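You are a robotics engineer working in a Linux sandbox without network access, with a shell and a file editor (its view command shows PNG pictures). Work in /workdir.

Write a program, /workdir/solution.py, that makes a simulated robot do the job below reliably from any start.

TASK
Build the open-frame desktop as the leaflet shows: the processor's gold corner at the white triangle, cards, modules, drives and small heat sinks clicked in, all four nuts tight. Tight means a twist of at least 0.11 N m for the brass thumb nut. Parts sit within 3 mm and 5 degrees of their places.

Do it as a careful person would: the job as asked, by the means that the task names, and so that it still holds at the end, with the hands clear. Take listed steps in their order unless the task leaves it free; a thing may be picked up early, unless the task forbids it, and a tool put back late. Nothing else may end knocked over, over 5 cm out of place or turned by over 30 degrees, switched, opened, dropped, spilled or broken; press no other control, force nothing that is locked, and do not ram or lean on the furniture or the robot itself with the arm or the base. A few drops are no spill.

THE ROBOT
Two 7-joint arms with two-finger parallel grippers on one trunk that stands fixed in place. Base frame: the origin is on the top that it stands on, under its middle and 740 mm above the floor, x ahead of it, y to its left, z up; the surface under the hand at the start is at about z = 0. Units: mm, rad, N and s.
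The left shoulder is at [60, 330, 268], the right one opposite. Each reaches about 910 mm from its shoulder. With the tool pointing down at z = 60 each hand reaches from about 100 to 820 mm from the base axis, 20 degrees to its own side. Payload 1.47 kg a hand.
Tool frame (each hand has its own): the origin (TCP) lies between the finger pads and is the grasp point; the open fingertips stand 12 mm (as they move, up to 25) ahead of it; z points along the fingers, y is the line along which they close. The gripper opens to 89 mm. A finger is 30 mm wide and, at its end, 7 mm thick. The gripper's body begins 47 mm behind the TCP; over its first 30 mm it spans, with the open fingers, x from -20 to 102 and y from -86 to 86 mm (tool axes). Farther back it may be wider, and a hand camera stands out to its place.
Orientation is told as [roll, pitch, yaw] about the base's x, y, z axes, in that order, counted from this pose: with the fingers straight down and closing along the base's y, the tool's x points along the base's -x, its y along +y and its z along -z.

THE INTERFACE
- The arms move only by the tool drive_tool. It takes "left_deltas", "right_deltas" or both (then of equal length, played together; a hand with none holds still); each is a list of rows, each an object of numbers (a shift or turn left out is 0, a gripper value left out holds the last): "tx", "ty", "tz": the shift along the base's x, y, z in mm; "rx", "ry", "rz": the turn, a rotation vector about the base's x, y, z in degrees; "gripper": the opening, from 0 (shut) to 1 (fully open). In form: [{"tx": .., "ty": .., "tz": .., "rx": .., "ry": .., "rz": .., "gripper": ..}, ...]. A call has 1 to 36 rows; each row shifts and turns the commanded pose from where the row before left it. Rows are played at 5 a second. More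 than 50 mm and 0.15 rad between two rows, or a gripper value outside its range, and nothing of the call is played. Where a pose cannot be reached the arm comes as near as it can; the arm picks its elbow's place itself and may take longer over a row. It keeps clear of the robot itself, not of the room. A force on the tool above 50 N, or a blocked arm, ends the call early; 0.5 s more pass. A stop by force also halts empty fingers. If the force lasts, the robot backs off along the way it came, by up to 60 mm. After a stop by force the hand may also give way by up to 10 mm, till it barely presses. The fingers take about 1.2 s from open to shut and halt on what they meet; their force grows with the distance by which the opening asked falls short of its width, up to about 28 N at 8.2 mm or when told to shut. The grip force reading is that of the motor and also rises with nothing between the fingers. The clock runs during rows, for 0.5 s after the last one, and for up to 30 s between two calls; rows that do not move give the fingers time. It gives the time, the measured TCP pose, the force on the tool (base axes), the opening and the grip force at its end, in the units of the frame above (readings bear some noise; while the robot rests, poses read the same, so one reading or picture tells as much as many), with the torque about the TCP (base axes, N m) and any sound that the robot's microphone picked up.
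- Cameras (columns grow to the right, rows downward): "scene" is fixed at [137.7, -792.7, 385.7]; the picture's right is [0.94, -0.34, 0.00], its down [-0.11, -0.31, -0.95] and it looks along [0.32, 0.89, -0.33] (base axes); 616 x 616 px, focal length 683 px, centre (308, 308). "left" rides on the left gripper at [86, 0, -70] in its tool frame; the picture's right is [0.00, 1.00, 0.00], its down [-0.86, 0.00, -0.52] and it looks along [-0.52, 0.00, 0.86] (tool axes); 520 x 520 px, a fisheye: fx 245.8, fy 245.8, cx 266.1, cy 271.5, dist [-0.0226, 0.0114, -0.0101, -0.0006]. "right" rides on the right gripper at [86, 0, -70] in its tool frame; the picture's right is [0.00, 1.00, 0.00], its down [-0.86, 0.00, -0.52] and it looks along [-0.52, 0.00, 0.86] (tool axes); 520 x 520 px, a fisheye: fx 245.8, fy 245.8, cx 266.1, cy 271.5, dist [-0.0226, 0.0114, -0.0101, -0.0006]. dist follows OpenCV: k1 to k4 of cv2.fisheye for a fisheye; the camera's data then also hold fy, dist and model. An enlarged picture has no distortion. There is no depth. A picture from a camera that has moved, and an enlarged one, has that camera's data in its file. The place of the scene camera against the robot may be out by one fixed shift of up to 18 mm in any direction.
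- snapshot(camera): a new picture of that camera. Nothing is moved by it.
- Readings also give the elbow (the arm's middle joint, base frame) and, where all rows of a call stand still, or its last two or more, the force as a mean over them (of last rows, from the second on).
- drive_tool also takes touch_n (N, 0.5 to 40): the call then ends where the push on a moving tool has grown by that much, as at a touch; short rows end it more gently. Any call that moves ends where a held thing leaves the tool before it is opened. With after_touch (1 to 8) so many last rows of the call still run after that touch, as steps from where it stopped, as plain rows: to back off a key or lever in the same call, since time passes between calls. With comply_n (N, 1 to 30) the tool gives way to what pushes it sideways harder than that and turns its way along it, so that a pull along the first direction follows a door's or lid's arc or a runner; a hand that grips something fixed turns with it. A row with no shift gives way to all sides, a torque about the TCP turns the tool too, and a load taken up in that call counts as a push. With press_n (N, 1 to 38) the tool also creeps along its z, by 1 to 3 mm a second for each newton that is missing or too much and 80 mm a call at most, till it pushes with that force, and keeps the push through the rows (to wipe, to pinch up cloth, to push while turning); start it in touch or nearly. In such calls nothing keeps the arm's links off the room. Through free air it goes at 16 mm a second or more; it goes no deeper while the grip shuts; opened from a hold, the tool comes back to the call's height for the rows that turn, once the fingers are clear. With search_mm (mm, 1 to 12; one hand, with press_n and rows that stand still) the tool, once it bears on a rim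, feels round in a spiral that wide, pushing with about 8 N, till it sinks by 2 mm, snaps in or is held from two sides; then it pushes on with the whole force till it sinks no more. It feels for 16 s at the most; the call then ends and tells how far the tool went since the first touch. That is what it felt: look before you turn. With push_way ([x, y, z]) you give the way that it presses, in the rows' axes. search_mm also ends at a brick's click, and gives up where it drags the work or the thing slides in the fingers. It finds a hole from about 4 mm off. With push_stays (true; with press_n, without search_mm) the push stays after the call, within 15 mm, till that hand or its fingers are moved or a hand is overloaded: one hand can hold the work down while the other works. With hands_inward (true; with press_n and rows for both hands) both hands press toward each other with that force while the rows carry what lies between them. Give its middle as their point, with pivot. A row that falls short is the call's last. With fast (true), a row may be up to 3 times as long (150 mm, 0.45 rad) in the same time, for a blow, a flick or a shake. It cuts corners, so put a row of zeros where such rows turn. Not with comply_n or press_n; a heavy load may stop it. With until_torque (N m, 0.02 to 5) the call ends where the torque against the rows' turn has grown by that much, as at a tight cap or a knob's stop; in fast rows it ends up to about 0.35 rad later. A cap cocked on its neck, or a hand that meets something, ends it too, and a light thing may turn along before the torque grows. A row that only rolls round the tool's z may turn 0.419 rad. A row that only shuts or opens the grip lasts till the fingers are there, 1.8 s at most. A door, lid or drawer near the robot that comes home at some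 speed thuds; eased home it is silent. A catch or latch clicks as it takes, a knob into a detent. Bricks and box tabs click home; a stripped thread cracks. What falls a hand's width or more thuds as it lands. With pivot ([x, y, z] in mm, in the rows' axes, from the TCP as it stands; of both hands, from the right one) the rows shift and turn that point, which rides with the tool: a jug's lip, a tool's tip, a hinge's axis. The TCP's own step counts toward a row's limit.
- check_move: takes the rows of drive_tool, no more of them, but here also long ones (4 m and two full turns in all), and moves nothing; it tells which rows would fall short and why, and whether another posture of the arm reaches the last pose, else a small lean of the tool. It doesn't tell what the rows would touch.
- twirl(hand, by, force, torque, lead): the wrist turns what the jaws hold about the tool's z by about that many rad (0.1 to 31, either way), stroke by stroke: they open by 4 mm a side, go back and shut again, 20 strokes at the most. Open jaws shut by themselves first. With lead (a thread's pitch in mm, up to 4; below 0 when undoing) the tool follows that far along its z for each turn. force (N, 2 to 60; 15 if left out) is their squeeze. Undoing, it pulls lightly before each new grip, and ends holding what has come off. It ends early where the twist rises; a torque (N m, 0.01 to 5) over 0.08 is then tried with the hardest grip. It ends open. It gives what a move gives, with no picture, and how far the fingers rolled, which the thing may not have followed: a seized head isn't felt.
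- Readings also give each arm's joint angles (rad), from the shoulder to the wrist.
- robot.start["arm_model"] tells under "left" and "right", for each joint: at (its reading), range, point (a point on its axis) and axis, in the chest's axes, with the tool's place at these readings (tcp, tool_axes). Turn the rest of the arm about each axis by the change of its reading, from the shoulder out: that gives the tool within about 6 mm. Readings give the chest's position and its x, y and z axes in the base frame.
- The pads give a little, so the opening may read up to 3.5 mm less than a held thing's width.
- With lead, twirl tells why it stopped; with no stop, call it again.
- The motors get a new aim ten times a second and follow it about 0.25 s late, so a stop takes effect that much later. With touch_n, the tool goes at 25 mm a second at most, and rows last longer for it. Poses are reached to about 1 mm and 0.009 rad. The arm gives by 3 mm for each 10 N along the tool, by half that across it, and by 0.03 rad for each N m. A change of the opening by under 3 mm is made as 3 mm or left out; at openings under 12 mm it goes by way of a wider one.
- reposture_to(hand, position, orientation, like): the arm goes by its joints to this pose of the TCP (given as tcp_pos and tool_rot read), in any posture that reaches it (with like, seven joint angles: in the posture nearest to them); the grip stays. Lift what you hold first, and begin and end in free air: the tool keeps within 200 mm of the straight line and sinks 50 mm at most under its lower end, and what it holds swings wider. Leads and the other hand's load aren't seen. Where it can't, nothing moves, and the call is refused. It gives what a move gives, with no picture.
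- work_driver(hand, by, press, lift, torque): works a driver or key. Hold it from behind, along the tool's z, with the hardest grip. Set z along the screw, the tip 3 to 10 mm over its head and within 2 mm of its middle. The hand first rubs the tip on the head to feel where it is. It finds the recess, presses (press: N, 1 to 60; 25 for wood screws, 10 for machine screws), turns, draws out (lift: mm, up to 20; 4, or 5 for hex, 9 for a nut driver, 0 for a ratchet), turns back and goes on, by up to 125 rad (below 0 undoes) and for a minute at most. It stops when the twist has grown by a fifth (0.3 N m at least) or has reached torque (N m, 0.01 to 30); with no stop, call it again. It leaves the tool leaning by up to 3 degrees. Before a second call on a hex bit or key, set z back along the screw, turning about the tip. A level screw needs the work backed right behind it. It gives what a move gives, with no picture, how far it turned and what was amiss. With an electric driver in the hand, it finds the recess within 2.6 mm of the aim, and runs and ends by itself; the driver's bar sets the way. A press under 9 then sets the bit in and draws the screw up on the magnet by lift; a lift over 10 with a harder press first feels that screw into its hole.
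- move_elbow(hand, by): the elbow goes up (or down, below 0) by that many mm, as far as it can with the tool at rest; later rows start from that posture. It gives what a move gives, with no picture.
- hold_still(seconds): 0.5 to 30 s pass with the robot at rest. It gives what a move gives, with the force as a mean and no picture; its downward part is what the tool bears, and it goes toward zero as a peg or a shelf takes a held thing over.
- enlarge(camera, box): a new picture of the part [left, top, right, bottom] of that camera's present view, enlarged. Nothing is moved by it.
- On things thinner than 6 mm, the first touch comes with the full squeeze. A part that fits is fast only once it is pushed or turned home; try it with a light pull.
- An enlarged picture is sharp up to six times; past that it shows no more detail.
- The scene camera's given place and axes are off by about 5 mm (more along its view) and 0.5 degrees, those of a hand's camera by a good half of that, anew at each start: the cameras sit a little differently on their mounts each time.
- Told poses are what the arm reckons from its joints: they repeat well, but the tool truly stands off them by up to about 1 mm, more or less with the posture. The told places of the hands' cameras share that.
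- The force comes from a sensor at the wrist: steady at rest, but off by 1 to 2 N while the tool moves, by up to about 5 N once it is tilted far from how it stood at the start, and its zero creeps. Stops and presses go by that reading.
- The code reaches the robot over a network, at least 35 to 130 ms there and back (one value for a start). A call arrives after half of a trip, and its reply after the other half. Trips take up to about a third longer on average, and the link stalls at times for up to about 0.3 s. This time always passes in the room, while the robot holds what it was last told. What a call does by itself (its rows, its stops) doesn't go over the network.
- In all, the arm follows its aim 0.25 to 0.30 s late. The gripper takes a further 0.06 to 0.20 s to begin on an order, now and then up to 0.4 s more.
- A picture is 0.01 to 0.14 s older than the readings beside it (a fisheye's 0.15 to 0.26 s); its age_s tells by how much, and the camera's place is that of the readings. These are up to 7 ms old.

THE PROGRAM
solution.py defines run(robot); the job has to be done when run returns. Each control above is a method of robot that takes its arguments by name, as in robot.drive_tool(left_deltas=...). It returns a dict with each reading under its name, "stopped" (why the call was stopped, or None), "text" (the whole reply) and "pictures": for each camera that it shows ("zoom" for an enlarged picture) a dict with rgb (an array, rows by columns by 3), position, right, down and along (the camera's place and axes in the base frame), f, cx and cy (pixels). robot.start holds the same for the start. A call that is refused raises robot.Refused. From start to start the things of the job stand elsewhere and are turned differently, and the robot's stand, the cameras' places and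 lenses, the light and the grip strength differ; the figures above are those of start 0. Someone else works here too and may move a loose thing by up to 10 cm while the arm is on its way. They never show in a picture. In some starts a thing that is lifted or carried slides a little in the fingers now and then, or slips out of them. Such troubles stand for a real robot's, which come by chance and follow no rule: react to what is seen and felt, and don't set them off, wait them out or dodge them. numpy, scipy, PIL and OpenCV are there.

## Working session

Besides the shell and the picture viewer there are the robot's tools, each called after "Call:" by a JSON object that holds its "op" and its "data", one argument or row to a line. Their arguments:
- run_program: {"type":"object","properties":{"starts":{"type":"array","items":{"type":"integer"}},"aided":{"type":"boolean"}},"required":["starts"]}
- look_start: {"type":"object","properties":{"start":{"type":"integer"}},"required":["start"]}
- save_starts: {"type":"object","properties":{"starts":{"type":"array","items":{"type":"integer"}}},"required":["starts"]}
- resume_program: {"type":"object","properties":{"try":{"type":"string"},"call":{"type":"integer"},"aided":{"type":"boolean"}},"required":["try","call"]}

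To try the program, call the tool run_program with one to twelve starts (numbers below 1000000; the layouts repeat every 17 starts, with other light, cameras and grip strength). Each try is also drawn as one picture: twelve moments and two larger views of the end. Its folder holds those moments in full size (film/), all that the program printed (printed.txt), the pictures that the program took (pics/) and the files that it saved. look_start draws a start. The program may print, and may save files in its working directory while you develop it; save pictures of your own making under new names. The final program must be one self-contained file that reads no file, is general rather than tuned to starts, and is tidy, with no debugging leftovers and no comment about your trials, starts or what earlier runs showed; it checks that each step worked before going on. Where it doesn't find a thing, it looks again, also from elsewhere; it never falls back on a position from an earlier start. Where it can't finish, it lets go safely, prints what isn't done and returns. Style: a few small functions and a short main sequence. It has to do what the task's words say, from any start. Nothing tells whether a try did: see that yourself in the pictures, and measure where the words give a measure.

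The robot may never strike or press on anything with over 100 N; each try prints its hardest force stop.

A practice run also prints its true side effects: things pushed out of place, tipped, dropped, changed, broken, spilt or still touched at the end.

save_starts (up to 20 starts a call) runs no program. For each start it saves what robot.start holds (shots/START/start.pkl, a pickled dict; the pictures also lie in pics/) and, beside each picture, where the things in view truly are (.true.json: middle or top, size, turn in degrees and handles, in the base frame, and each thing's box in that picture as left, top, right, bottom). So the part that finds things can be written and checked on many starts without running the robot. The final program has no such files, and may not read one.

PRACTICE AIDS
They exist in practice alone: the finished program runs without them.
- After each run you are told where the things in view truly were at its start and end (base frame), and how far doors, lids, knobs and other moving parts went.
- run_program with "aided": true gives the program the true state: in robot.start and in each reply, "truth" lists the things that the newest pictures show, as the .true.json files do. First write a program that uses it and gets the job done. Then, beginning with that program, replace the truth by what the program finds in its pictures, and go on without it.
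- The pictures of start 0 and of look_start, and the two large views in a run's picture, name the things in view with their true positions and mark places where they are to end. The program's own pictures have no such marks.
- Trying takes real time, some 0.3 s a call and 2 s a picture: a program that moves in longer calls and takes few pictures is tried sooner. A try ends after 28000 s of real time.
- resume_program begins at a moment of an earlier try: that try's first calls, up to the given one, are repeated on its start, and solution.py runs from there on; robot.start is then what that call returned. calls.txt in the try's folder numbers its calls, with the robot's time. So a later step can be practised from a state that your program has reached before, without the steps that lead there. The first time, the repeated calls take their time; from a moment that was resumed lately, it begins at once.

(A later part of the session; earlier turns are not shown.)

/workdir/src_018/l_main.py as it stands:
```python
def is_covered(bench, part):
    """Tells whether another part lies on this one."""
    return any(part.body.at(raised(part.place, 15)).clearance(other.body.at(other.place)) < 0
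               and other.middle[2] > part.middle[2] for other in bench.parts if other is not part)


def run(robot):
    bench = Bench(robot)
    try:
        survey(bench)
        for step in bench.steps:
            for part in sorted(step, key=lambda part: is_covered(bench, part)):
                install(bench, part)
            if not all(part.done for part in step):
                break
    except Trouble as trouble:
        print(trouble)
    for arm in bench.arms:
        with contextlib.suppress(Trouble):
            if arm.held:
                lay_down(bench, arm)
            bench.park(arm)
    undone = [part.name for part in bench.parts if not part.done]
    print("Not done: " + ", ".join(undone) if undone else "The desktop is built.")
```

```bash
cd /workdir; ls; wc -l src/*; cat build.py; cat devlog.py
```

```text
G.pkl
G_COOLER.pkl
G_DRIVE.pkl
G_FAN.pkl
G_FLASH.pkl
G_GRAPHICS.pkl
G_MEMORY.pkl
G_NETWORK.pkl
G_POWER.pkl
G_PROCESSOR.pkl
G_REGULATOR_SINK.pkl
__pycache__
ba.py
ba0.0.pkl
ba0.5.pkl
build.py
core.py
data
dev.py
dev.txt
devlog.py
e1.py
e2.py
e3.py
e4.py
ed.py
exp.py
exp_all.py
exp_drop.py
kin0.py
lg.py
lib0.py
mounts.pkl
o1.txt
o2.txt
off.py
ov.py
pc.py
pics
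runs
shots
solution.py
src
src_018
src_019
start0
t.py
t1.py
t10.py
t11.py
t12.py
t13.py
t14.py
t15.py
t2.py
t3.py
t4.py
t5.py
t6.py
t7.py
t8.py
t9.py
tab.py
util.py
v
   153 src/a_geometry.py
   106 src/b_shapes.py
   459 src/c_vision.py
   114 src/d_arm.py
   192 src/e_robot.py
   101 src/f_models.py
   219 src/g_parts.py
    62 src/h_bench.py
   178 src/i_find.py
    96 src/j_plan.py
   298 src/k_work.py
    25 src/l_main.py
  2003 total
import glob,sys,re
def text(f):
    s=open(f).read()
    s=re.sub(r'^#[<>].*\n','',s,flags=re.M)
    return re.sub(r'\bP\((-?[\d.]+)\)',lambda m:'%g'%(round(float(m.group(1)),1)+0),s).strip('\n')
core='\n\n\n'.join(text(f) for f in sorted(glob.glob('/workdir/src/[a-z]_*.py')))+'\n'
open('/workdir/core.py','w').write(core)
if len(sys.argv)>1:
    open('/workdir/solution.py','w').write(core+''.join('\n\n'+open(f).read() for f in sys.argv[1:] if f!='final'))
"""logging wrappers used only while developing"""
import pickle,time,sys,os,functools,numpy as np,cv2
sys.path.insert(0,'/workdir')
LOG=open('dev.txt','w'); N=[0]; T0=time.time(); TRUTH={}; ROBOT=[None]; FITS=[]; JOINTS=False
def log(*a): print(*a,file=LOG,flush=True)
def r(x,n=1): return (np.round(np.asarray(x,float),n)+0).tolist()
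CAP=[1e9]; DROP=[]; BENCH=[None]; PLAN={}; GL=[None]; DICE=np.random.default_rng()
class GiveUp(BaseException): pass
def callers():
    f=sys._getframe(); out=[]
    while f: out.append(f.f_code.co_name); f=f.f_back
    return out
def inject(spy,name,k):
    arms=[a for a in BENCH[0].arms if a.held]
    if len(arms)!=1: return
    a=arms[0]; who=callers(); phase=DROP[0]; side=a.side
    if k.get('hand',side)!=side or a.other.side+'_deltas' in k or name=='enlarge': return
    if not (phase=='low' and 'pick' in who and 'touch_n' not in k and name=='drive_tool' or phase=='lift' and 'check_hold' in who or phase=='carry' and name=='reposture_to' or phase=='hover' and 'offer' in who and 'check_hold' in who): return
    DROP.clear(); G=GL[0]
    if phase=='carry':
        j=a.joints+DICE.uniform(.15,.9)*(np.array(k['like'])-a.joints); t=a.tool(j)
        try: spy.reposture_to(hand=side,position=t[:3,3].tolist(),orientation=G['Rotation'].from_matrix((t@G['inv'](G['TOOL_DOWN']))[:3,:3]).as_euler('xyz').tolist(),like=j.tolist())
        except spy.Refused: pass
    log('INJECT',phase,spy.last[side+'_tcp_pos'])
    spy.drive_tool(**{side+'_deltas':[{'gripper':min(1,(a.gap+14)/89)}]*2}); spy.drive_tool(**{side+'_deltas':[{'gripper':0}]})
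class Spy:
    def __init__(s,robot): pickle.dump(robot.start,open('start.pkl','wb')); s._r=robot; s.start=robot.start; s.Refused=robot.Refused; s.last=None
    def __getattr__(s,name):
        f=getattr(s._r,name)
        def g(**k):
            if N[0]>CAP[0]: CAP[0]=1e9; raise GiveUp()
            if DROP: inject(s,name,k)
            N[0]+=1
            try: rep=f(**k)
            except s.Refused as e: log(N[0],name,'REFUSED',e); raise
            for t in rep.get('truth') or []: TRUTH.setdefault(t['name'],[]).append((N[0],t))
            if name not in('enlarge','snapshot'):
                s.last=rep; opts={a:b for a,b in k.items() if not a.endswith('_deltas') and a not in('like','position','orientation')}
                side=k.get('hand') or ('left' if 'left_deltas' in k else 'right' if 'right_deltas' in k else None)
                rows=k.get(str(side)+'_deltas'); d=''
                if rows: d='%dx'%len(rows)+str({a:round(b*(1 if a=='gripper' else len(rows)),2) for a,b in rows[0].items() if abs(b)>.004 or a=='gripper'})
                extra={a:b for a,b in rep.items() if b and 'joints allow' not in a and not a.startswith(('left','right','chest','stopped in','hardest')) and a not in('text','pictures','time','truth','stops so far','head pan, tilt')}
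                if 'stopped' in extra: extra['stopped']=extra['stopped'].split(':',1)[-1][:55]
                if side: log(' ',N[0],'t%.0f'%rep['time'],name[:5],side[0],d.replace("'",''),str(opts).replace("'",''),'->',r(rep[side+'_tcp_pos']),'F',r(rep[side+'_contact_force']),'g',rep[side+'_finger_gap'],extra or '',*(['J',r(rep[side+'_joint angles'],2),'E',r(rep[side+'_elbow'],0)] if name=='twirl' or 'blocked' in str(rep['stopped']) or JOINTS else []))
                if name=='twirl' or 'search_mm' in k or (rep.get('heard') and rep['heard']!='snap'): log('     TEXT',' | '.join(l for l in rep['text'].split('\n') if not l.startswith(('left_','right_','chest','time')))[:600])
            return rep
        return g
def truths(name): return TRUTH.get(name,TRUTH.get('brass '+name,[]))[-12:]
def near(name,p):
    c=[t['centre'] for n,t in TRUTH.get(name,TRUTH.get('brass '+name,[]))[-12:]]
    return r(min((p-np.array(x) for x in c),key=np.linalg.norm)) if c else ''
def install(G):
    fit0=G['fit']; depth=[0]
    def wrap(name,show=None):
        f=G[name]
        @functools.wraps(f)
        def g(*a,**k):
            t0=time.time(); depth[0]+=1
            try: out=f(*a,**k)
            except G['Trouble'] as e: log(name,'TROUBLE',e); raise
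            finally: depth[0]-=1
            if show: log(name,show(a,k,out),'(%.1fs)'%(time.time()-t0))
            return out
        G[name]=g
    wrap('search',lambda a,k,o:'%s r%d q%.2f at %s up %s err %s'%(a[1].name,a[4],o[1],r(G['placed'](o[0],a[1].shape.middle)),r(o[0][2,:3],2),near(a[1].name,G['placed'](o[0],a[1].shape.middle))))
    s0=G['search_strayed']
    def search_strayed(bench,part,views,around,radius,marked=()):
        save_state(bench,'s%d'%N[0]); out=s0(bench,part,views,around,radius,marked)
        pickle.dump(dict(k=bench.parts.index(part),first=part.first_place,olds=[[o.station[2] is v.station[2] for o in bench.first_views].index(True) for v in marked],views=[pack(v) for v in views],around=around,radius=radius,out=out,truth=truths(part.name)),open('stray_%d.pkl'%N[0],'wb'))
        log('  truth',[(n,t['centre'],t['tilt']) for n,t in truths(part.name)[-(4 if 'nut' in part.name else 2 if 'memory' in part.name else 1):]]); return out
    G['search_strayed']=search_strayed; GL[0]=G
    wrap('calibrate',lambda a,k,o:'%s q%.2f %s'%(a[1].side,o,r(G['step_between'](np.eye(4),a[1].mount)*[1,1,1,1e3,1e3,1e3])))
    wrap('choose',lambda a,k,o:'%s %s %s'%(a[1].name,o[0].side,[(r(g.widths[0]),r(g.tools[0,:3,3],0),r(g.tools[0,:3,2],2),r(g.costs[0])) for g in o[1]]))
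    for n in('locate','meeting','take','offer','lay_down'): wrap(n)
    wrap('press_home',lambda a,k,o:'PRESSED %s'%o); wrap('screw_down',lambda a,k,o:'SCREWED %s after %.1f'%(o,a[1].turned))
    f1=G['follow']
    def follow(bench,thing,views):
        p=thing.place; f1(bench,thing,views); log('follow',thing.name,r(G['step_between'](p,thing.place)*[1,1,1,57,57,57]))
    G['follow']=follow
    m0=G['measure']
    def measure(thing,view,spread,wide,others,axes=np.eye(4),stretch=0.,rivals=()):
        shape,guess=thing.shape,thing.place; out=m0(thing,view,spread,wide,others,axes,stretch,rivals); who=sys._getframe(1).f_code.co_name
        c=G['pose'](shape.middle); d=G['step_between'](guess@c,out[0]@c); R=axes[:3,:3]; v=view
        log('  fit',who,'#%d'%N[0],'q%.2f'%out[1],'d',r(d[:3]@R,2),r(d[3:]@R*57.3),'f%d'%v.lens['f'],'err',near(thing.name,(out[0]@c)[:3,3]))
        os.makedirs('ov',exist_ok=True)
        im=(255*(v.rgb/255)**.7).astype(np.uint8); p=G['placed'](out[0],shape.edges[0]); p=p[v.sees(p,[(shape,out[0])]+list(others))]
        u=np.rint(v.pixels(p)).astype(int); im[u[:,1],u[:,0]]=im[u[:,1]+1,u[:,0]]=im[u[:,1],u[:,0]+1]=(255,0,255); cv2.imwrite('ov/%04d_%s.jpg'%(N[0],who),im[:,:,::-1])
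        pickle.dump(dict(solids=shape.solids,guess=guess,out=out,spread=spread,axes=axes,others=[(s.solids,p) for s,p in others],views=[pack(v)]),open('ov/%04d_%s.pkl'%(N[0],who),'wb'))
        return out
    G['measure']=measure
def install_work(G):
    i0,h0,s0,f0=G['install'],G['height_above'],G['survey'],G['find_parts']
    def install(bench,part):
        k=bench.parts.index(part); log('=====',k,part.name); save_state(bench,k); BENCH[0]=bench; CAP[0]=N[0]+300; DROP[:]=[PLAN[k]] if k in PLAN else []
        try: i0(bench,part)
        except GiveUp: log('GAVE UP')
        CAP[0]=1e9; DROP.clear()
        log('RESULT',part.done); failed=not part.done; part.done=True
        if failed:
            print('FAILED',part.name); part.local=part.place; part.base=None
            for a in bench.arms:
                if a.held: a.held=None; a.open_to(89)
    def height_above(bench,part,seat):
        d=G['step_between'](bench.frame.place@seat,part.place); log('HEIGHT',sys._getframe(1).f_code.co_name[:4],r(d[:3]@bench.frame.place[:3,:3],1)); return h0(bench,part,seat)
    def survey(bench): s0(bench); save_state(bench,'survey'); log('walls',bench.back,bench.left)
    def find_parts(bench,views): save_views(views,'views.pkl'); f0(bench,views)
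    def say(*a):
        log('SAY',*a)
        if not PLAN: print(*a)
    G.update(install=install,height_above=height_above,survey=survey,find_parts=find_parts,print=say)
def save_state(b,tag):
    things=[b.frame,b.leaflet,*b.racks,*b.parts]; bases=things+list(b.arms)
    pickle.dump(dict(n=N[0],walls=(b.back,b.left),unknown=(b.unknown.poses,b.unknown.half,b.unknown.radius),arms=[(a.mount,a.tint,a.aim,a.first_view.lens) for a in b.arms],
      things=[(t.name,t.local,bases.index(t.base) if t.base else None,(getattr(t,'done',False),getattr(t,'strayed',False))) for t in things]),open('state_%s.pkl'%tag,'wb')); log('STATE',tag,'call',N[0],'real %.0f'%(time.time()-T0))
def load_state(G,b,path):
    s=pickle.load(open(path,'rb')); things=[b.frame,b.leaflet,*b.racks,*b.parts]; bases=things+list(b.arms); N[0]=s['n']
    b.set_walls(*s['walls']); b.unknown=G['Boxes'](*s['unknown'])
    for a,(m,g,aim,_) in zip(b.arms,s['arms']): a.mount[:]=m; a.aim=aim
    for t,(n,l,k,done) in zip(things,s['things']): t.local=l; t.base=None if k is None else bases[k]; t.done,t.strayed=done
def resume(G,robot,run,tag):
    s=int(run.split('start')[1]); st=pickle.load(open(f'/workdir/shots/{s%17}/start.pkl','rb')) if not os.path.exists(f'/workdir/runs/{run}/start.pkl') else pickle.load(open(f'/workdir/runs/{run}/start.pkl','rb'))
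    now=robot.start; robot.start=st; b=G['Bench'](robot); pickle.dump(st,open('start.pkl','wb'))
    rep=robot._r.hold_still(seconds=0.5) 
    for a in b.arms: a.read(rep)
    log('resumed',[r(a.joints,2) for a in b.arms])
    load_state(G,b,f'/workdir/runs/{run}/state_{tag}.pkl'); N[0]+=1
    return b
def pack(v): return dict(jpg=cv2.imencode('.png',v.rgb)[1],lens=v.lens,told=v.told,mount=v.mount.copy(),gains=v.gains,riders=[(s.solids,p) for s,p in v.riders])
def save_views(views,name): pickle.dump([pack(v) for v in views],open(name,'wb'))
```

```bash
cd /workdir; cat src/l_main.py src/k_work.py
```

```text
def is_blocked(bench, part):
    """Tells whether another part lies on this one, or no grip gets at it."""
    covered = any(part.body.at(raised(part.place, 15)).clearance(other.body.at(other.place)) < 0
                  and other.middle[2] > part.middle[2] for other in bench.parts if other is not part)
    return covered or all(np.isinf(at_pick(bench, arm, part, part.grips)[0].costs.min()) for arm in bench.arms)


def run(robot):
    bench = Bench(robot)
    try:
        survey(bench)
        for step in bench.steps:
            for part in sorted(step, key=lambda part: is_blocked(bench, part)):
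                install(bench, part)
            if not all(part.done for part in step):
                break
    except Trouble as trouble:
        print(trouble)
    for arm in bench.arms:
        with contextlib.suppress(Trouble):
            if arm.held:
                lay_down(bench, arm)
            bench.park(arm)
    undone = [part.name for part in bench.parts if not part.done]
    print("Not done: " + ", ".join(undone) if undone else "The desktop is built.")
# ---------------------------------------------------------------- handling parts

def measure(thing, view, spread, wide, others, axes=np.eye(4), stretch=0.0, rivals=()):
    """A thing's pose and quality of fit in one view."""
    def fitted(guess, leeway):
        return fit(thing.shape, guess, [view], np.array(leeway), others, axes, stretch=stretch)

    return refit(fitted, thing.place, spread, wide, rivals)


def take(bench, arm, part, grip, joints):
    """Closes the hand on a part that lies ready or that the other hand shows. Gives the force on the empty hand."""
    width, expected = grip.widths[0], part.place
    arm.open_to(width + 2 * SLACK)
    try:
        arm.travel(joints, bench.scene(arm))
    except Trouble:
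        part.shun(arm, grip)
        raise
    others = bench.sights(part) + [(hand_shape(round(arm.other.gap)), arm.other.place)]
    height, tilt = (1.5, 0.015) if arm.other.held or part.strayed else (0.4, 0.005)
    yaw = 0.005 if part.base in bench.racks else 0.03
    place, quality = measure(part, arm.look_at(part.outline(8)), [1.5, 1.5, height, tilt, tilt, yaw],
                             [4, 4, 2 * height, 0.04, 0.04, 3 * yaw], others, stretch=part.stretch)
    part.put(place, part.base)
    if quality < 0.1 or not part.is_near(expected, 7, 0.3):
        raise Trouble(f"the {part.name} is no longer where it was")

    def pinched(short):
        return part.body.at(place).clearance(between_fingers(width).at(backed(tool, short))) < 0

    tool = place @ grip.tools[0]
    near, idle = arm.slide(backed(tool, 45), speed=80), arm.force
    if not (near and arm.slide(tool if pinched(4.5) else backed(tool, -1.2), speed=20, touch_n=5)):
        arm.slide(backed(arm.place, 0.5))
    short = placed(inv(arm.place), tool[:3, 3])[2]
    if pinched(short + 1.5):
        arm.open_to(0)
        if max(0.25, width - 4) < arm.gap < width + 4.5:
            arm.held, arm.held_gap = part, arm.gap
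            part.put(backed(arm.place, -short) @ inv(grip.tools[0]), arm)
            return idle
    part.shun(arm, grip)
    withdraw(arm, max(width, arm.gap - SLACK))
    raise Trouble(f"the fingers missed the {part.name}")


def withdraw(arm, width):
    """Opens the hand and takes it back."""
    arm.held = None
    arm.open_to(width + 2 * SLACK)
    arm.slide(backed(arm.place, APPROACH), speed=100)


def check_hold(bench, arm):
    """Measures how the part sits in the hand, where it may have slid or turned. Tells whether that is about as it was."""
    part, expected, closing = arm.held, arm.held.place, arm.place[:3, 1]
    pads, down = pose(placed(arm.place, (fingertip(arm.gap) - 8) * Z)), closing[2] * closing - Z
    slid = np.array([pads @ pose(way * down, turn * closing) @ inv(pads) @ expected
                     for way, turn in itertools.product((0, 6, 12, 18, 24), (-0.2, 0, 0.2))])
    rivals = [*slid[part.body.at(slid).clearance(between_fingers(arm.gap).at(arm.place)) < 0], *(expected @ turn for turn in part.lookalikes)]
    view = arm.look_at(part.outline(8))
    place, quality = measure(part, view, [0.7, 0.3, 1.2, 0.008, 0.015, 0.008], [4, 0.4, 4, 0.012, 0.12, 0.012],
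                             bench.sights(part), arm.place, part.stretch, rivals)
    if quality > 0.1:
        part.put(part.marked(place, view), arm)
    return part.is_near(expected, 6, 0.15)


def check_frame(bench, arm, seat):
    """Measures where the frame stands, by the camera that is to guide the hand. Tells whether it showed there clearly."""
    frame = bench.frame
    points = frame.shape.edges[0]
    view = arm.look_at(placed(frame.place, points[np.linalg.norm(points - seat[:3, 3], axis=1) < 75]), 115)
    place, quality = measure(frame, view, [1.2, 1.2, 0.6, 0.003, 0.003, 0.005], [4, 4, 0.6, 0.003, 0.003, 0.02], bench.sights(frame))
    frame.put(place)
    return quality > 0.16


def is_in_seat(bench, part):
    return any(part.is_near(raised(bench.frame.place @ seat, 2), 4, 0.3) for seat in part.seats)


def pick(bench, part):
    """Finds the part and lifts it. Tells whether it did, or else the part holds fast in its seat."""
    locate(bench, part)
    arm, (grip, *_) = choose(bench, part, [(arm, at_pick(bench, arm, part, part.grips)[0]) for arm in bench.arms])
    usable_grip, joints = at_pick(bench, arm, part, grip)
    if np.isinf(usable_grip.costs[0]):
        raise Trouble(f"the {part.name} is out of reach")
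    in_seat = is_in_seat(bench, part)
    on_rack = min(part.body.at(part.place).clearance(rack.body.at(rack.place)) for rack in bench.racks) < 2
    pull = 1.7 + part.shape.radius / 60 if on_rack else 4 if in_seat else 12
    bench.park(arm.other)
    idle, start = take(bench, arm, part, grip, joints[0])[2], arm.place
    if arm.slide(raised(start, 22), speed=25, touch_n=pull + 2.5 + max(0, arm.force[2] - idle)) and idle - arm.force[2] < pull:
        arm.slide(raised(start, LIFT), speed=80)
        return True
    arm.slide(start, speed=25, touch_n=10)
    part.put(part.place)
    part.shun(arm, grip)
    withdraw(arm, arm.gap)
    if not in_seat:
        raise Trouble(f"the {part.name} sticks")
    return False


def held_grip(arm):
    return Grips(inv(arm.held.local)[None], np.array([arm.gap + 1]), np.zeros(1))


def hand_over(bench, giver, grip):
    part = giver.held
    give_joints, take_joints = meeting(bench, giver, part, grip)
    bench.go(giver, give_joints)
    if check_hold(bench, giver):
        take(bench, giver.other, part, grip, take_joints)
        withdraw(giver, giver.gap)


def regrip(bench, part):
    """Passes the part from hand to hand till it is held so that it can go in."""
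    for _ in range(5):
        arm = part.base
        check_hold(bench, arm)
        _, (_, *onward) = choose(bench, part, [(arm, held_grip(arm))])
        if not onward:
            return
        hand_over(bench, arm, onward[0])
    raise Trouble(f"the {part.name} keeps changing hands")


def lay_down(bench, arm):
    """Puts what the hand holds on a free spot of the table."""
    hand, scene = arm.hand(), bench.scene(arm, parked=True)
    spots = pose(RNG.uniform((170, -350, 0), (480, 550, 0), (400, 3)))
    spots = spots[np.argsort(-Boxes.of([(-30, 30, -30, 30, 45, 50)]).at(spots).clearance(scene, 90).round())[:40]]
    reach = (hand.poses[:, 2, 3] + hand.extent()[:, 2]).max()
    tools = spots @ downward(reach * Z, RNG.uniform(-np.pi, np.pi, len(spots)))
    joints, found = arm.postures([raised(tools, 25), tools], hand, scene, 15)
    if not found.any():
        raise Trouble(f"there is no room to put the {arm.held.name} down")
    bench.go(arm, joints[found.argmax()])
    arm.lower(40)
    arm.lose()
    withdraw(arm, arm.gap + 20)


# ---------------------------------------------------------------- setting parts in

def height_above(bench, part, seat):
    return part.middle[2] - placed(bench.frame.place @ seat, part.shape.middle)[2]


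def offer(bench, arm, doubting=True):
    """Brings the held part just above its seat, and gives that seat."""
    part = arm.held
    costs, (seat,), (joints,) = at_seat(bench, arm, part, held_grip(arm))
    if np.isinf(costs[0]):
        raise Trouble(f"the {part.name} cannot be set in as it is held")
    bench.go(arm, joints)
    for height in (8, 3):
        if not check_hold(bench, arm):
            arm.slide(raised(arm.place, part.depth + HOVER - height_above(bench, part, seat)), speed=50)
            raise Trouble(f"the {part.name} has moved in the fingers")
        if not check_frame(bench, arm, seat) and doubting and height > 3:
            follow(bench, bench.frame, views_round(bench, bench.frame, 2))
            return offer(bench, arm, False)
        arm.slide(raised(bench.frame.place @ seat, part.depth + height) @ inv(part.local), speed=3 * height, touch_n=4)
    return seat


def feel_in(bench, arm, seat):
    """Lowers the held part into its seat. It feels for the mouth if it lands on the rim, and rocks if it jams there."""
    part, clicks, mouth = arm.held, arm.clicks, raised(bench.frame.place @ seat, arm.held.depth)
    foot = np.r_[placed(mouth, part.shape.middle)[:2], bench.frame.place[2, 3] + part.seats[0, 2, 3] + part.depth]
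    for way in (None, 2.5, Z, arm.place[:3, 1], 4, Z):
        if np.ndim(way):
            arm.rock(foot, 1.6 * DEG * way)
        elif way:
            arm.feel_round(way)
        arm.lower(height_above(bench, part, seat) + 8)
        if arm.clicks > clicks or height_above(bench, part, seat) < part.entered:
            return
    arm.slide(raised(arm.place, part.depth + HOVER - height_above(bench, part, seat)), speed=30)
    raise Trouble(f"the {part.name} does not go in")


def stand_over(bench, part, height, gap, cost_of):
    """Brings the nearest hand that can over the part's seat, fingers down. Gives it, and its pose with their tips at height."""
    tools = part.seats[0] @ downward((height + fingertip(gap)) * Z, np.arange(0, 360, 15) * DEG)
    for arm in sorted(bench.arms, key=lambda arm: np.linalg.norm(arm.place[:3, 3] - part.middle)):
        scene, lowest = bench.scene(arm, part, parked=True), bench.frame.place @ tools
        joints, found = arm.postures([raised(lowest, 40), lowest], hand_boxes(gap), scene, 5)
        costs = np.where(found & (hand_boxes(gap).at(lowest).clearance(scene) > 2), cost_of(arm, tools, joints), np.inf)
        if np.isfinite(costs.min()):
            arm.open_to(gap)
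            bench.go(arm, joints[costs.argmin()])
            check_frame(bench, arm, part.seats[0])
            return arm, bench.frame.place @ tools[costs.argmin()]
    raise Trouble(f"no hand gets at the {part.name}")


def press_home(bench, part):
    """Presses on the part with shut fingertips that lie across it. Tells whether it clicked."""
    def cost_of(arm, tools, joints):
        crossing = np.abs(tools[:, 0, 0])
        return np.where(crossing > 0.6, np.abs(joints - arm.joints).max(1) - 3 * crossing, np.inf)

    arm, lowest = stand_over(bench, part, part.shape.high[2] - 3, 0, cost_of)
    clicks = arm.clicks
    if arm.slide(raised(lowest, 12), speed=40, touch_n=4) and not arm.lower(26):
        arm.slide(raised(lowest, 40), speed=60)
        return False
    arm.press(42)
    arm.slide(raised(lowest, 40), speed=60)
    return arm.clicks > clicks


def screw_down(bench, nut):
    """Turns a nut down its stud, and tells whether it is tight. One that jams early is undone again."""
    def cost_of(arm, tools, joints):
        return strain(joints) + np.abs(joints[:, 6] + np.pi / 2 * arm.rolling[6])

    arm, lowest = stand_over(bench, nut, 3.5, nut.width + 2 * SLACK, cost_of)
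    roll, stop = arm.joints[6], ""
    for _ in range(6):
        arm.slide(arm.aim @ pose(turn=(roll - arm.joints[6]) * arm.rolling[6] / 2 * Z))
        if not arm.slide(raised(lowest, max(0.5, 3.5 - nut.turned * nut.pitch / (2 * np.pi))), speed=25, touch_n=5):
            break
        reply = arm.call("twirl", hand=arm.side, by=16, lead=nut.pitch, torque=0.16)
        nut.turned, stop = nut.turned + reply.get("fingers rolled", 0), reply["stopped"] or ""
        if "torque" in stop or arm.gap < nut.width / 2 or nut.turned > 60:
            break
    if "torque" in stop and nut.turned < 24:
        arm.call("twirl", hand=arm.side, by=-nut.turned - 4, lead=-nut.pitch)
        nut.turned = 0.0
    withdraw(arm, nut.width)
    return "torque" in stop and nut.turned > 0


def is_seated(bench, arm, part):
    """Tells whether the part shows at its place."""
    view, seat = arm.look_at(part.outline(8)), part.place
    place, quality = measure(part, view, [0.8, 0.8, 0.5, 0.008, 0.008, 0.01], [3, 3, 2, 0.08, 0.08, 0.06], bench.sights(part), stretch=part.stretch)
    part.put(part.marked(place, view))
    seated = quality > 0.15 and part.is_near(seat, 3, 4 * DEG)
    part.put(seat, bench.frame)
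    return seated


def set_in(bench, arm):
    """Sets the held part into its seat, makes it fast and lets go. Tells whether it is home."""
    part, clicks = arm.held, arm.clicks
    seat, width = offer(bench, arm), arm.gap
    feel_in(bench, arm, seat)
    if isinstance(part, Nut):
        arm.feel_round(2.5)
        part.turned = 0.0
    elif arm.clicks == clicks:
        arm.press(26 if part.clicks else 7)
    height, part.strayed = height_above(bench, part, seat), True
    part.put(bench.frame.place @ seat, bench.frame)
    withdraw(arm, width)
    if isinstance(part, Nut):
        return screw_down(bench, part)
    if part.clicks:
        return arm.clicks > clicks or press_home(bench, part) or press_home(bench, part)
    return height < 2.5 and is_seated(bench, arm, part)


def make_fast(bench, part):
    """Finishes a part that has caught in its seat by itself. Tells whether it is home."""
    part.put(part.place, bench.frame)
    if isinstance(part, Nut):
        return screw_down(bench, part)
    return part.clicks and (press_home(bench, part) or height_above(bench, part, part.seats[0]) < 1.5)


def install(bench, part):
    """Gets a part into its place, taking it up again from wherever a failed attempt has left it."""
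    failures = 0
    for _ in range(9):
        try:
            if isinstance(part.base, Arm) or pick(bench, part):
                regrip(bench, part)
                part.done = set_in(bench, part.base)
            else:
                part.done = make_fast(bench, part)
            if part.done:
                return
            raise Trouble(f"the {part.name} is not home")
        except Trouble as trouble:
            print(f"{part.name}: {trouble}")
            failures = failures + 1 if isinstance(part.base, Arm) else 0
        if failures > 1:
            with contextlib.suppress(Trouble):
                lay_down(bench, part.base)
```

```bash
cd /workdir; cat src/g_parts.py src/h_bench.py src/j_plan.py
```

```text
class Thing:
    """Something on the table. It may rest on, or be held by, a base that it moves with."""

    def __init__(self, name, solids, body=None):
        self.name, self.shape, self.body = name, Shape(solids), bounds(solids) if body is None else body
        self.base = self.local = self.first_place = None
        self.strayed = False  # it may have tumbled

    def put(self, place, base=None):
        self.base, self.local = base, place if base is None else inv(base.place) @ place

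    @property
    def place(self):
        return self.local if self.base is None else self.base.place @ self.local

    @property
    def sight(self):
        return self.shape, self.place

    @property
    def middle(self):
        return placed(self.place, self.shape.middle)

    def outline(self, margin=0.0):
        """The corners of a box round the thing."""
        return placed(self.place, np.array(list(itertools.product(*zip(self.shape.low - margin, self.shape.high + margin)))))


UPRIGHT = np.eye(4)
ON_EITHER_FACE = [pose(turn=side * np.pi / 2 * Y) for side in (1, -1)]
ON_A_FACE = ON_EITHER_FACE[:1]
ON_ITS_SIDE = [pose(turn=np.pi / 2 * X)]
TUMBLED = [UPRIGHT] + ON_EITHER_FACE + [pose(turn=quarters * np.pi / 2 * X) for quarters in (1, 2, 3)]
SLACK = 4.0  # how far each open finger stands off what it is to grip


@dataclass
class Grips:
    """Ways to hold a part: the tool's poses in the part's axes, the widths between the fingers, and how poor each is."""
    tools: np.ndarray
    widths: np.ndarray
    costs: np.ndarray

    def __getitem__(self, which):
        return Grips(self.tools[which], self.widths[which], self.costs[which])

    def clearance(self, place, scene, slack=SLACK, spare=0.0):
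        gaps = np.zeros(len(self.widths))
        for width in np.unique(self.widths):
            same = self.widths == width
            gaps[same] = hand_boxes(width + 2 * spare, slack).at(place @ self.tools[same]).clearance(scene, 5)
        return gaps


def grips_on(pinch, middle):
    """The tool's pose, the width and the cost of many grips on two opposite faces."""
    axis, low, high = pinch[0], np.array(pinch[1::2]), np.array(pinch[2::2])
    (closing, u, v), size, centre = np.roll(np.eye(3), -axis, 0), high - low, (low + high) / 2
    shares, overhang = np.linspace(-0.5, 0.5, 21), max(0, abs(centre - middle)[axis] - 40)
    face = (shares[:, None, None] * u + shares[:, None] * v).reshape(-1, 3) * size
    for angle, offset in itertools.product(np.arange(0, 360, 15) * DEG, np.arange(-7, 8) * (8 if size @ (u + v) > 45 else 4)):
        z = np.cos(angle) * u + np.sin(angle) * v
        x = np.cross(closing, z)
        under = face[np.abs(face @ x - offset) < 15]
        for depth in (3, 6, 8, 11, 15, 22, 30) if len(under) > 40 else ():
            tip = (under @ z).min() + depth
            touched = under[under @ z < tip]
            spread = np.sqrt(touched.var(0).sum()) + 0.1
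            lever = np.linalg.norm(np.cross(centre + touched.mean(0) - middle, closing))
            cost = (8 + lever) / (6 * spread) + 2 / depth + abs(touched.mean(0) @ x - offset) / 15
            if cost < 3.6:
                for side in (1, -1):
                    origin = centre + offset * x + (tip - fingertip(size[axis])) * z
                    yield pose_of_axes(origin, side * x, side * closing, z), size[axis], cost + overhang / 8


class Part(Thing):
    """A thing to be built in.

    seat is its place on the frame, where it fits in so many turns about the upright and goes in by depth.
    pinches are boxes whose opposite faces the fingers may grip: the axis across them, then x0, x1, y0, y1, z0, z1.
    It may be lying in those rests, or be at home: on that rack, at that place.
    """
    spins = np.eye(4)[None]  # the turns of a round part about its axis

    def __init__(self, name, solids, seat, turns, depth, pinches, lying=(), home=None, clicks=True):
        super().__init__(name, solids)
        self.equals = (turns_about(Z, turns)[:, None] @ self.spins).reshape(-1, 4, 4)
        self.seats = pose(seat) @ self.equals
        self.depth, self.pinches, self.lying, self.home, self.clicks = depth, pinches, list(lying), home, clicks
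        self.stretch = 0.003 + 0.5 / self.shape.radius
        self.done, self.mishaps = False, collections.Counter()

    def put(self, place, base=None):
        super().put(place, base)
        if base is None and self.home and self.is_near(self.holder, 4, 0.1):
            super().put(place, self.home[0])

    def is_near(self, place, shift, turn):
        """Tells whether the part is within a shift and a turn of a place."""
        step = step_between(place @ pose(self.shape.middle), self.place @ pose(self.shape.middle))
        return np.linalg.norm(step[:3]) < shift and np.linalg.norm(step[3:]) < turn

    def shun(self, arm, grip):
        """Makes a grip that did not work, those like it and the arm that tried it less welcome."""
        self.grips.costs += np.abs(self.grips.tools - grip.tools[0])[:, :3, :3].max((1, 2)) < 0.3
        self.mishaps[arm] += 1

    @property
    def entered(self):
        """The height above its seat under which the part is surely past the rim."""
        return max(1.5, self.depth / 3)

    @property
    def holder(self):
        return self.home[0].place @ pose(self.home[1])

    @cached_property
    def rests(self):
        """The different ways up in which the part may come to lie."""
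        rests = []
        for rest in TUMBLED:
            if all((turned(self.equals, rest[2, :3]) @ known[2, :3]).max() < 0.99 for known in rests):
                rests.append(rest)
        return rests

    @cached_property
    def lookalikes(self):
        """The turns about its middle after which the part fills the same room, but is not the same."""
        size, middle, turns = self.shape.high - self.shape.low, self.shape.middle, [np.eye(4)]
        for turn in pose(turn=Rotation.create_group("O").as_rotvec()):
            same = any(np.allclose(turn[:3, :3], (known @ equal)[:3, :3], atol=0.01) for known in turns for equal in self.equals)
            if np.allclose(np.abs(turned(turn, size)), size, atol=1) and not same:
                turns.append(turn)
        return [pose(middle) @ turn @ pose(-middle) for turn in turns[1:]]

    @cached_property
    def grips(self):
        found = []
        for pinch in self.pinches:
            grips = Grips(*map(np.array, zip(*grips_on(pinch, self.shape.skin[0].mean(0)))))
            grips = grips[grips.clearance(np.eye(4), self.body, spare=0.6) > 0.2]
            is_round = self.spins[-1, pinch[0], pinch[0]] < 0.99
            found += [(spin @ grips.tools, grips.widths, grips.costs) for spin in self.spins[:6 if is_round else 1]]
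        return Grips(*map(np.concatenate, zip(*found)))

    def marked(self, place, view):
        """The place, turned so that the part's mark lies on the one in the view."""
        return place


class Processor(Part):
    def marked(self, place, view):
        places = place @ turns_about(Z, 4)
        spots = view.pixels(placed(places, ring((-9.8, -9.8, 5), 1.8)))
        gold = likeness(view.colours(spots), list(COLOURS).index("gold")).mean(1) * (placed(inv(place), view.camera[:3, 3])[2] > 20)
        return places[np.argmax(gold + [0.1, 0, 0, 0])]


class Nut(Part):
    entered, spins, width, pitch = 7.5, turns_about(Z, 12), 17.6, 0.7
    turned = 0.0  # how far it has gone onto its stud


class Coin(Part):
    spins = pose(10 * Z) @ turns_about(X, 12) @ pose(-10 * Z)


class Rack(Thing):
    """A rack, which is known by the coloured parts that stand in it."""

    def __init__(self, name, solids, stock):
        super().__init__(name, solids)
        stock = [solid for solids, holder in stock for solid in moved(solids, pose(holder))]
        self.stock, self.stocked = Shape(stock), Shape(solids + stock)


def slot(name, height=BOARD + 4):
    return (*SLOTS[name][1:3], height)


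def across(axes, x, y, z0, z1):
    return [("xyz".index(axis), -x, x, -y, y, z0, z1) for axis in axes]


BRACKET_PINCHES = [(2, -2.7, 15.2, 76, 83, 10, 72), (1, -2.7, 15.2, 82, 83, 62, 72)]


def leaflet_steps(parts_rack, card_rack):
    """The parts, step by step as the leaflet has them."""
    return [
        [Processor("processor", PROCESSOR, (*SOCKET, BOARD + 5), 1, 4,
                   across("xy", 15.3, 15.3, 1.6, 4.9) + across("xy", 18.75, 18.75, 0, 1.6) + across("z", 15.3, 15.3, 0, 4.9),
                   home=(parts_rack, (0, 0, 18)), clicks=False)],
        [Part("chipset heat sink", CHIPSET_SINK, slot("chipset", BOARD + 2), 4, 3, across("xyz", 17, 17, 0, 14)),
         Part("regulator heat sink", REGULATOR_SINK, slot("regulator", BOARD + 2), 2, 3, across("xyz", 28, 8, 0, 22), ON_ITS_SIDE)],
        [Part("processor cooler", COOLER, (*SOCKET, BOARD + 10), 2, 50, across("xyz", 30, 30, 0, 26), clicks=False)],
        [Part("cooler fan", FAN, (*SOCKET, BOARD + 36), 4, 24, across("xyz", 30, 30, 0, 15), clicks=False)],
        [Nut("thumb nut", NUT, (*(SOCKET + stud), BOARD + 51), 1, 9, across("x", 8.8, 8.8, 3, 11) + across("z", 7, 7, 0, 11),
             clicks=False) for stud in STUDS],
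        [Part("memory stick", MEMORY, slot(name), 2, 3, [(0, -3.3, 3.3, -66, 66, 8, 36), (2, -0.7, 0.7, -66, 66, 0, 36)],
              ON_A_FACE, (card_rack, holder)) for name, holder in MEMORY_HOLDERS.items()],
        [Part("power module", POWER, slot("power"), 2, 6,
              [(0, -6.5, 6.5, -22, 22, 16, 39.5), (1, -0.8, 0.8, -26, 26, 12, 42), (1, -5, 5, -25.5, 25.5, 0, 12),
               (2, -5, 5, -26, 26, 0, 42)], ON_A_FACE, (parts_rack, (55, 70, 8))),
         Part("flash module", FLASH, slot("flash"), 2, 3.5, across("xy", 3.1, 11.4, 8, 44) + across("z", 3.1, 10, 0, 44), ON_A_FACE, (parts_rack, (10, 75, 8))),
         Coin("coin cell", COIN, slot("coin"), 2, 6, across("x", 1.6, 7, 3, 17) + across("y", 1.6, 10, 7, 13),
              ON_A_FACE, (parts_rack, (-35, 74, 8)))],
        [Part("network card", NETWORK, slot("network"), 1, 6,
              [(0, -0.8, 0.8, -30, 60, 10, 62), (0, -0.8, 9.8, 0, 24, 24, 48), (1, 0.8, 9.8, 0, 24, 24, 48),
               (2, 0.8, 9.8, 0, 24, 24, 48), (2, -0.8, 0.8, 20, 80, 10, 62), (2, -0.8, 0.8, -15, 15, 0, 62),
               (1, -0.8, 0.8, -17, 17, 0, 10), (2, 0.8, 14, 60.5, 82, 18, 56), (1, 0.8, 14, 60.5, 83, 18, 56),
               *BRACKET_PINCHES], ON_EITHER_FACE, (card_rack, (-101.3, -11.2, 8))),
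         Part("graphics card", GRAPHICS, slot("graphics"), 1, 6,
              [(0, -0.8, 14.6, -62, 70, 12, 60), (2, -0.8, 0.8, -40, 40, 0, 62), (2, 0.8, 14.6, -62, 70, 12.3, 60),
               (2, -0.8, 0.8, 44, 80, 10, 62), *BRACKET_PINCHES], ON_EITHER_FACE, (card_rack, (-54.3, -10, 8)))],
        [Part(colour + " disk drive", drive(colour), (*BAYS[colour], 18), 2, 20.5,
              [(1, -35, 35, -5.8, 5.8, 60, 106), (0, -34.8, 34.8, -5, 5, 20, 106)], ON_ITS_SIDE, (parts_rack, holder))
         for colour, holder in DRIVE_HOLDERS.items()]]
# ---------------------------------------------------------------- the bench

class Bench:
    """The two arms, the room and the things in it."""

    def __init__(self, robot):
        self.arms = left, right = Arm(robot, "left"), Arm(robot, "right")
        left.other, right.other = right, left
        self.frame, self.leaflet = Thing("frame", FRAME, FRAME_BODY), Thing("leaflet", LEAFLET, LEAFLET_BODY)
        self.racks = (Rack("parts rack", PARTS_RACK, [(drive(colour), holder) for colour, holder in DRIVE_HOLDERS.items()]),
                      Rack("card rack", CARD_RACK, [(MEMORY, holder) for holder in MEMORY_HOLDERS.values()]))
        self.steps = leaflet_steps(*self.racks)
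        self.parts = [part for step in self.steps for part in step]
        self.first_views = []
        self.set_walls(680, table_edge([left.first_view], 1, 420) - 8)
        self.unknown = Boxes.of([(150, 900, -900, 900, 0, 115), (500, 900, -300, 500, 0, 270), (-200, 150, -900, 900, 0, 60)])

    def set_walls(self, back, left):
        self.back, self.left = back, left
        self.room = Boxes.of(TRUNK + [(-400, 1000, -900, 900, -200, 0), (back, 1000, -900, 900, 0, 1200),
                                      (-400, 1000, left, 1000, 0, 1200), (-400, 130, left - 25, left, 260, 1200)])
        self.walls = Shape([box("grey", back, 1200, -1200, 1200, -1, 800), box("grey", -1200, 1200, left, 1200, -1, 800),
                            box("grey", -1200, -40, -1200, 1200, -1, 0), rod("grey", 0, 0, 52, 0, 150)]
                           + [rod("white", *arm.foot[:2], 66, 0, 150) for arm in self.arms]), np.eye(4)

    def found(self, *without):
        things = self.frame, self.leaflet, *self.racks, *self.parts
        return [thing for thing in things if thing.local is not None and thing not in without]

    def sights(self, *without):
        return [thing.sight for thing in self.found(*without)]

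    def bodies(self, *without):
        return sum((thing.body.at(thing.place) for thing in self.found(*without)), self.room)

    def scene(self, arm, *without, parked=False):
        """All that the arm must keep clear of, with the other arm where it is or parked."""
        return self.bodies(arm.held, *without) + self.unknown + arm.other.boxes(PARKED if parked else arm.other.joints)

    def park(self, arm):
        arm.travel(PARKED, self.scene(arm))

    def go(self, arm, joints):
        """Takes an arm to a posture, with the other one out of the way."""
        self.park(arm.other)
        arm.travel(joints, self.scene(arm))

    def look(self, points, distance, unlike=(), heading=None, arms=None):
        """A view of the points, by the nearest arm that can get one, with an empty hand if possible."""
        target = points.mean(0)
        for arm in arms or sorted(self.arms, key=lambda arm: (bool(arm.held), np.linalg.norm(arm.foot - target))):
            with contextlib.suppress(Trouble):
                self.go(arm, arm.viewpoint(target, distance, self.scene(arm, parked=True), unlike, heading))
                return arm.look_at(points)
        raise Trouble(f"no camera gets a view of {np.round(target)}")

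    def look_again(self, view):
        arm, joints, points = view.station
        self.go(arm, joints)
        if arm.gap < OPEN - 3:
            arm.open_to(OPEN)
        return arm.look_at(points)
# ---------------------------------------------------------------- choosing grips

APPROACH = 65.0  # how far short of a grip the hand stops to look
LIFT = 60.0
HOVER = 40.0  # how far above its seat's mouth a part stops
HANDOVER = 3.0  # the cost of passing a part to the other hand


def kinds_of(tools, costs):
    """The usable grips from the cheapest on, the cheapest one of each way of turning the hand, and each grip's way."""
    order = np.argsort(costs)[:np.isfinite(costs).sum()]
    _, firsts, kinds = np.unique(tools[order, :3, :3].round(2) + 0, axis=0, return_index=True, return_inverse=True)
    return order, order[firsts], kinds.ravel()


def usable(bench, arm, part, grips, place, stops_of, most_lean):
    """The cost of each grip with the part at a place, infinite where the arm cannot use it, and the postures to arrive in."""
    scene, tools = bench.scene(arm, part, parked=True), place @ grips.tools
    lean = np.arccos(np.clip(-tools[:, 2, 2], -1, 1))
    upright, gaps, joints = (lean < most_lean) & np.isfinite(grips.costs), np.zeros(len(tools)), np.zeros((len(tools), 7))
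    gaps[upright] = grips[upright].clearance(place, scene)
    costs = np.where(gaps > 0.8, grips.costs + 1.5 / np.maximum(gaps, 0.8) + 3 * (lean / most_lean) ** 1.5, np.inf)
    order, firsts, kinds = kinds_of(tools, costs)
    if len(order):
        postures, found = arm.postures(stops_of(tools[firsts]), hand_boxes(30), scene, 5)
        costs[order] += np.where(found, strain(postures) + part.mishaps[arm] / 2, np.inf)[kinds]
        joints[order] = postures[kinds]
    return Grips(grips.tools, grips.widths, costs), joints


def at_pick(bench, arm, part, grips):
    return usable(bench, arm, part, grips, part.place, lambda tools: [backed(tools, APPROACH), tools, raised(tools, LIFT)], 80 * DEG)


def at_seat(bench, arm, part, grips):
    """The cost of setting the part in with each grip, the best of its seats for that, and the postures to arrive in."""
    def stops(tools):
        return [raised(tools, part.depth + HOVER), tools, backed(tools, APPROACH)]

    options = [usable(bench, arm, part, grips, bench.frame.place @ seat, stops, 50 * DEG) for seat in part.seats]
    costs, joints = np.array([option.costs for option, _ in options]), np.array([joints for _, joints in options])
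    costs += np.linalg.norm(placed(part.equals[:, None] @ grips.tools, 15 * Z)[..., :2], axis=-1) / 30
    best = costs.argmin(0)
    return costs.min(0), part.seats[best], joints[best, np.arange(len(best))]


def handed_on(part, grips):
    """The part's grips with the cost of taking it over from one of the given grips, and from which."""
    firsts = kinds_of(grips.tools, grips.costs)[1]
    givers = firsts[np.argsort(grips.costs[firsts] + RNG.random(len(firsts)))[:30]]
    costs = np.full((len(givers), len(part.grips.costs)), np.inf)
    for row, giver in zip(costs, givers):
        apart = part.grips.tools[:, :3, 2] @ grips.tools[giver, :3, 2] < 0.3
        gaps = part.grips[apart].clearance(np.eye(4), hand_boxes(grips.widths[giver], SLACK).at(grips.tools[giver]))
        row[apart] = np.where(gaps > 2, grips.costs[giver] + HANDOVER + 4 / np.maximum(gaps, 2), np.inf)
    return Grips(part.grips.tools, part.grips.widths, part.grips.costs + costs.min(0)), givers[costs.argmin(0)]


def choose(bench, part, options):
    """From pairs of an arm and its possible grips: the best arm, and the grips by which the part goes from hand to hand."""
    best, least = None, np.inf
    stages = [(arm, [grips], []) for arm, grips in options]
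    for first, layers, links in stages:
        if np.isfinite(layers[-1].costs).any():
            costs = at_seat(bench, first.other if len(links) % 2 else first, part, layers[-1])[0]
            if costs.min() < least:
                chain = [np.argmin(costs + 0.1 * RNG.random(len(costs)))]
                for link in links[::-1]:
                    chain.insert(0, link[chain[0]])
                best, least = (first, [layer[[k]] for layer, k in zip(layers, chain)]), costs.min()
            if len(links) < 2 and layers[-1].costs.min() + HANDOVER + 2 < least:
                takers, link = handed_on(part, layers[-1])
                stages.append((first, layers + [takers], links + [link]))
    if best is None:
        raise Trouble(f"no grip gets the {part.name} into its place")
    return best


def meeting(bench, giver, part, grip):
    """Postures of both arms in which the giver shows the part, and the other hand stands ready for the grip."""
    taker, count = giver.other, 3000
    places = pose(RNG.uniform((220, -150, 130), (450, 200, 320), (count, 3)), Rotation.random(count, RNG).as_rotvec())
    gives, takes = places @ inv(part.local), places @ grip.tools[0]
    natural = sum(tools[:, :3, 2] @ unit(np.array([100, -arm.foot[1], -400])) for arm, tools in ((giver, gives), (taker, takes)))
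    chosen = np.argsort(-natural)[:120]
    gives, takes, scene = gives[chosen], takes[chosen], bench.scene(giver, parked=True)
    give_joints, given = giver.postures([gives, backed(gives, APPROACH)], giver.hand(), scene, 20)
    take_joints, taken = taker.postures([backed(takes, APPROACH), takes], hand_boxes(grip.widths[0], SLACK),
                                        bench.scene(taker, part, parked=True), 20)
    closed = taker.solve(takes, take_joints, rounds=8)[0]
    room = np.minimum(giver.boxes(give_joints).clearance(taker.link_boxes(closed)),
                      giver.link_boxes(give_joints).clearance(taker.boxes(closed)))
    costs = np.where(given & taken & (room > 15), strain(give_joints) + strain(take_joints) + places[chosen, 2, 3] / 200, np.inf)
    if np.isinf(costs.min()):
        raise Trouble(f"the hands cannot meet at the {part.name}")
    return give_joints[costs.argmin()], take_joints[costs.argmin()]
```

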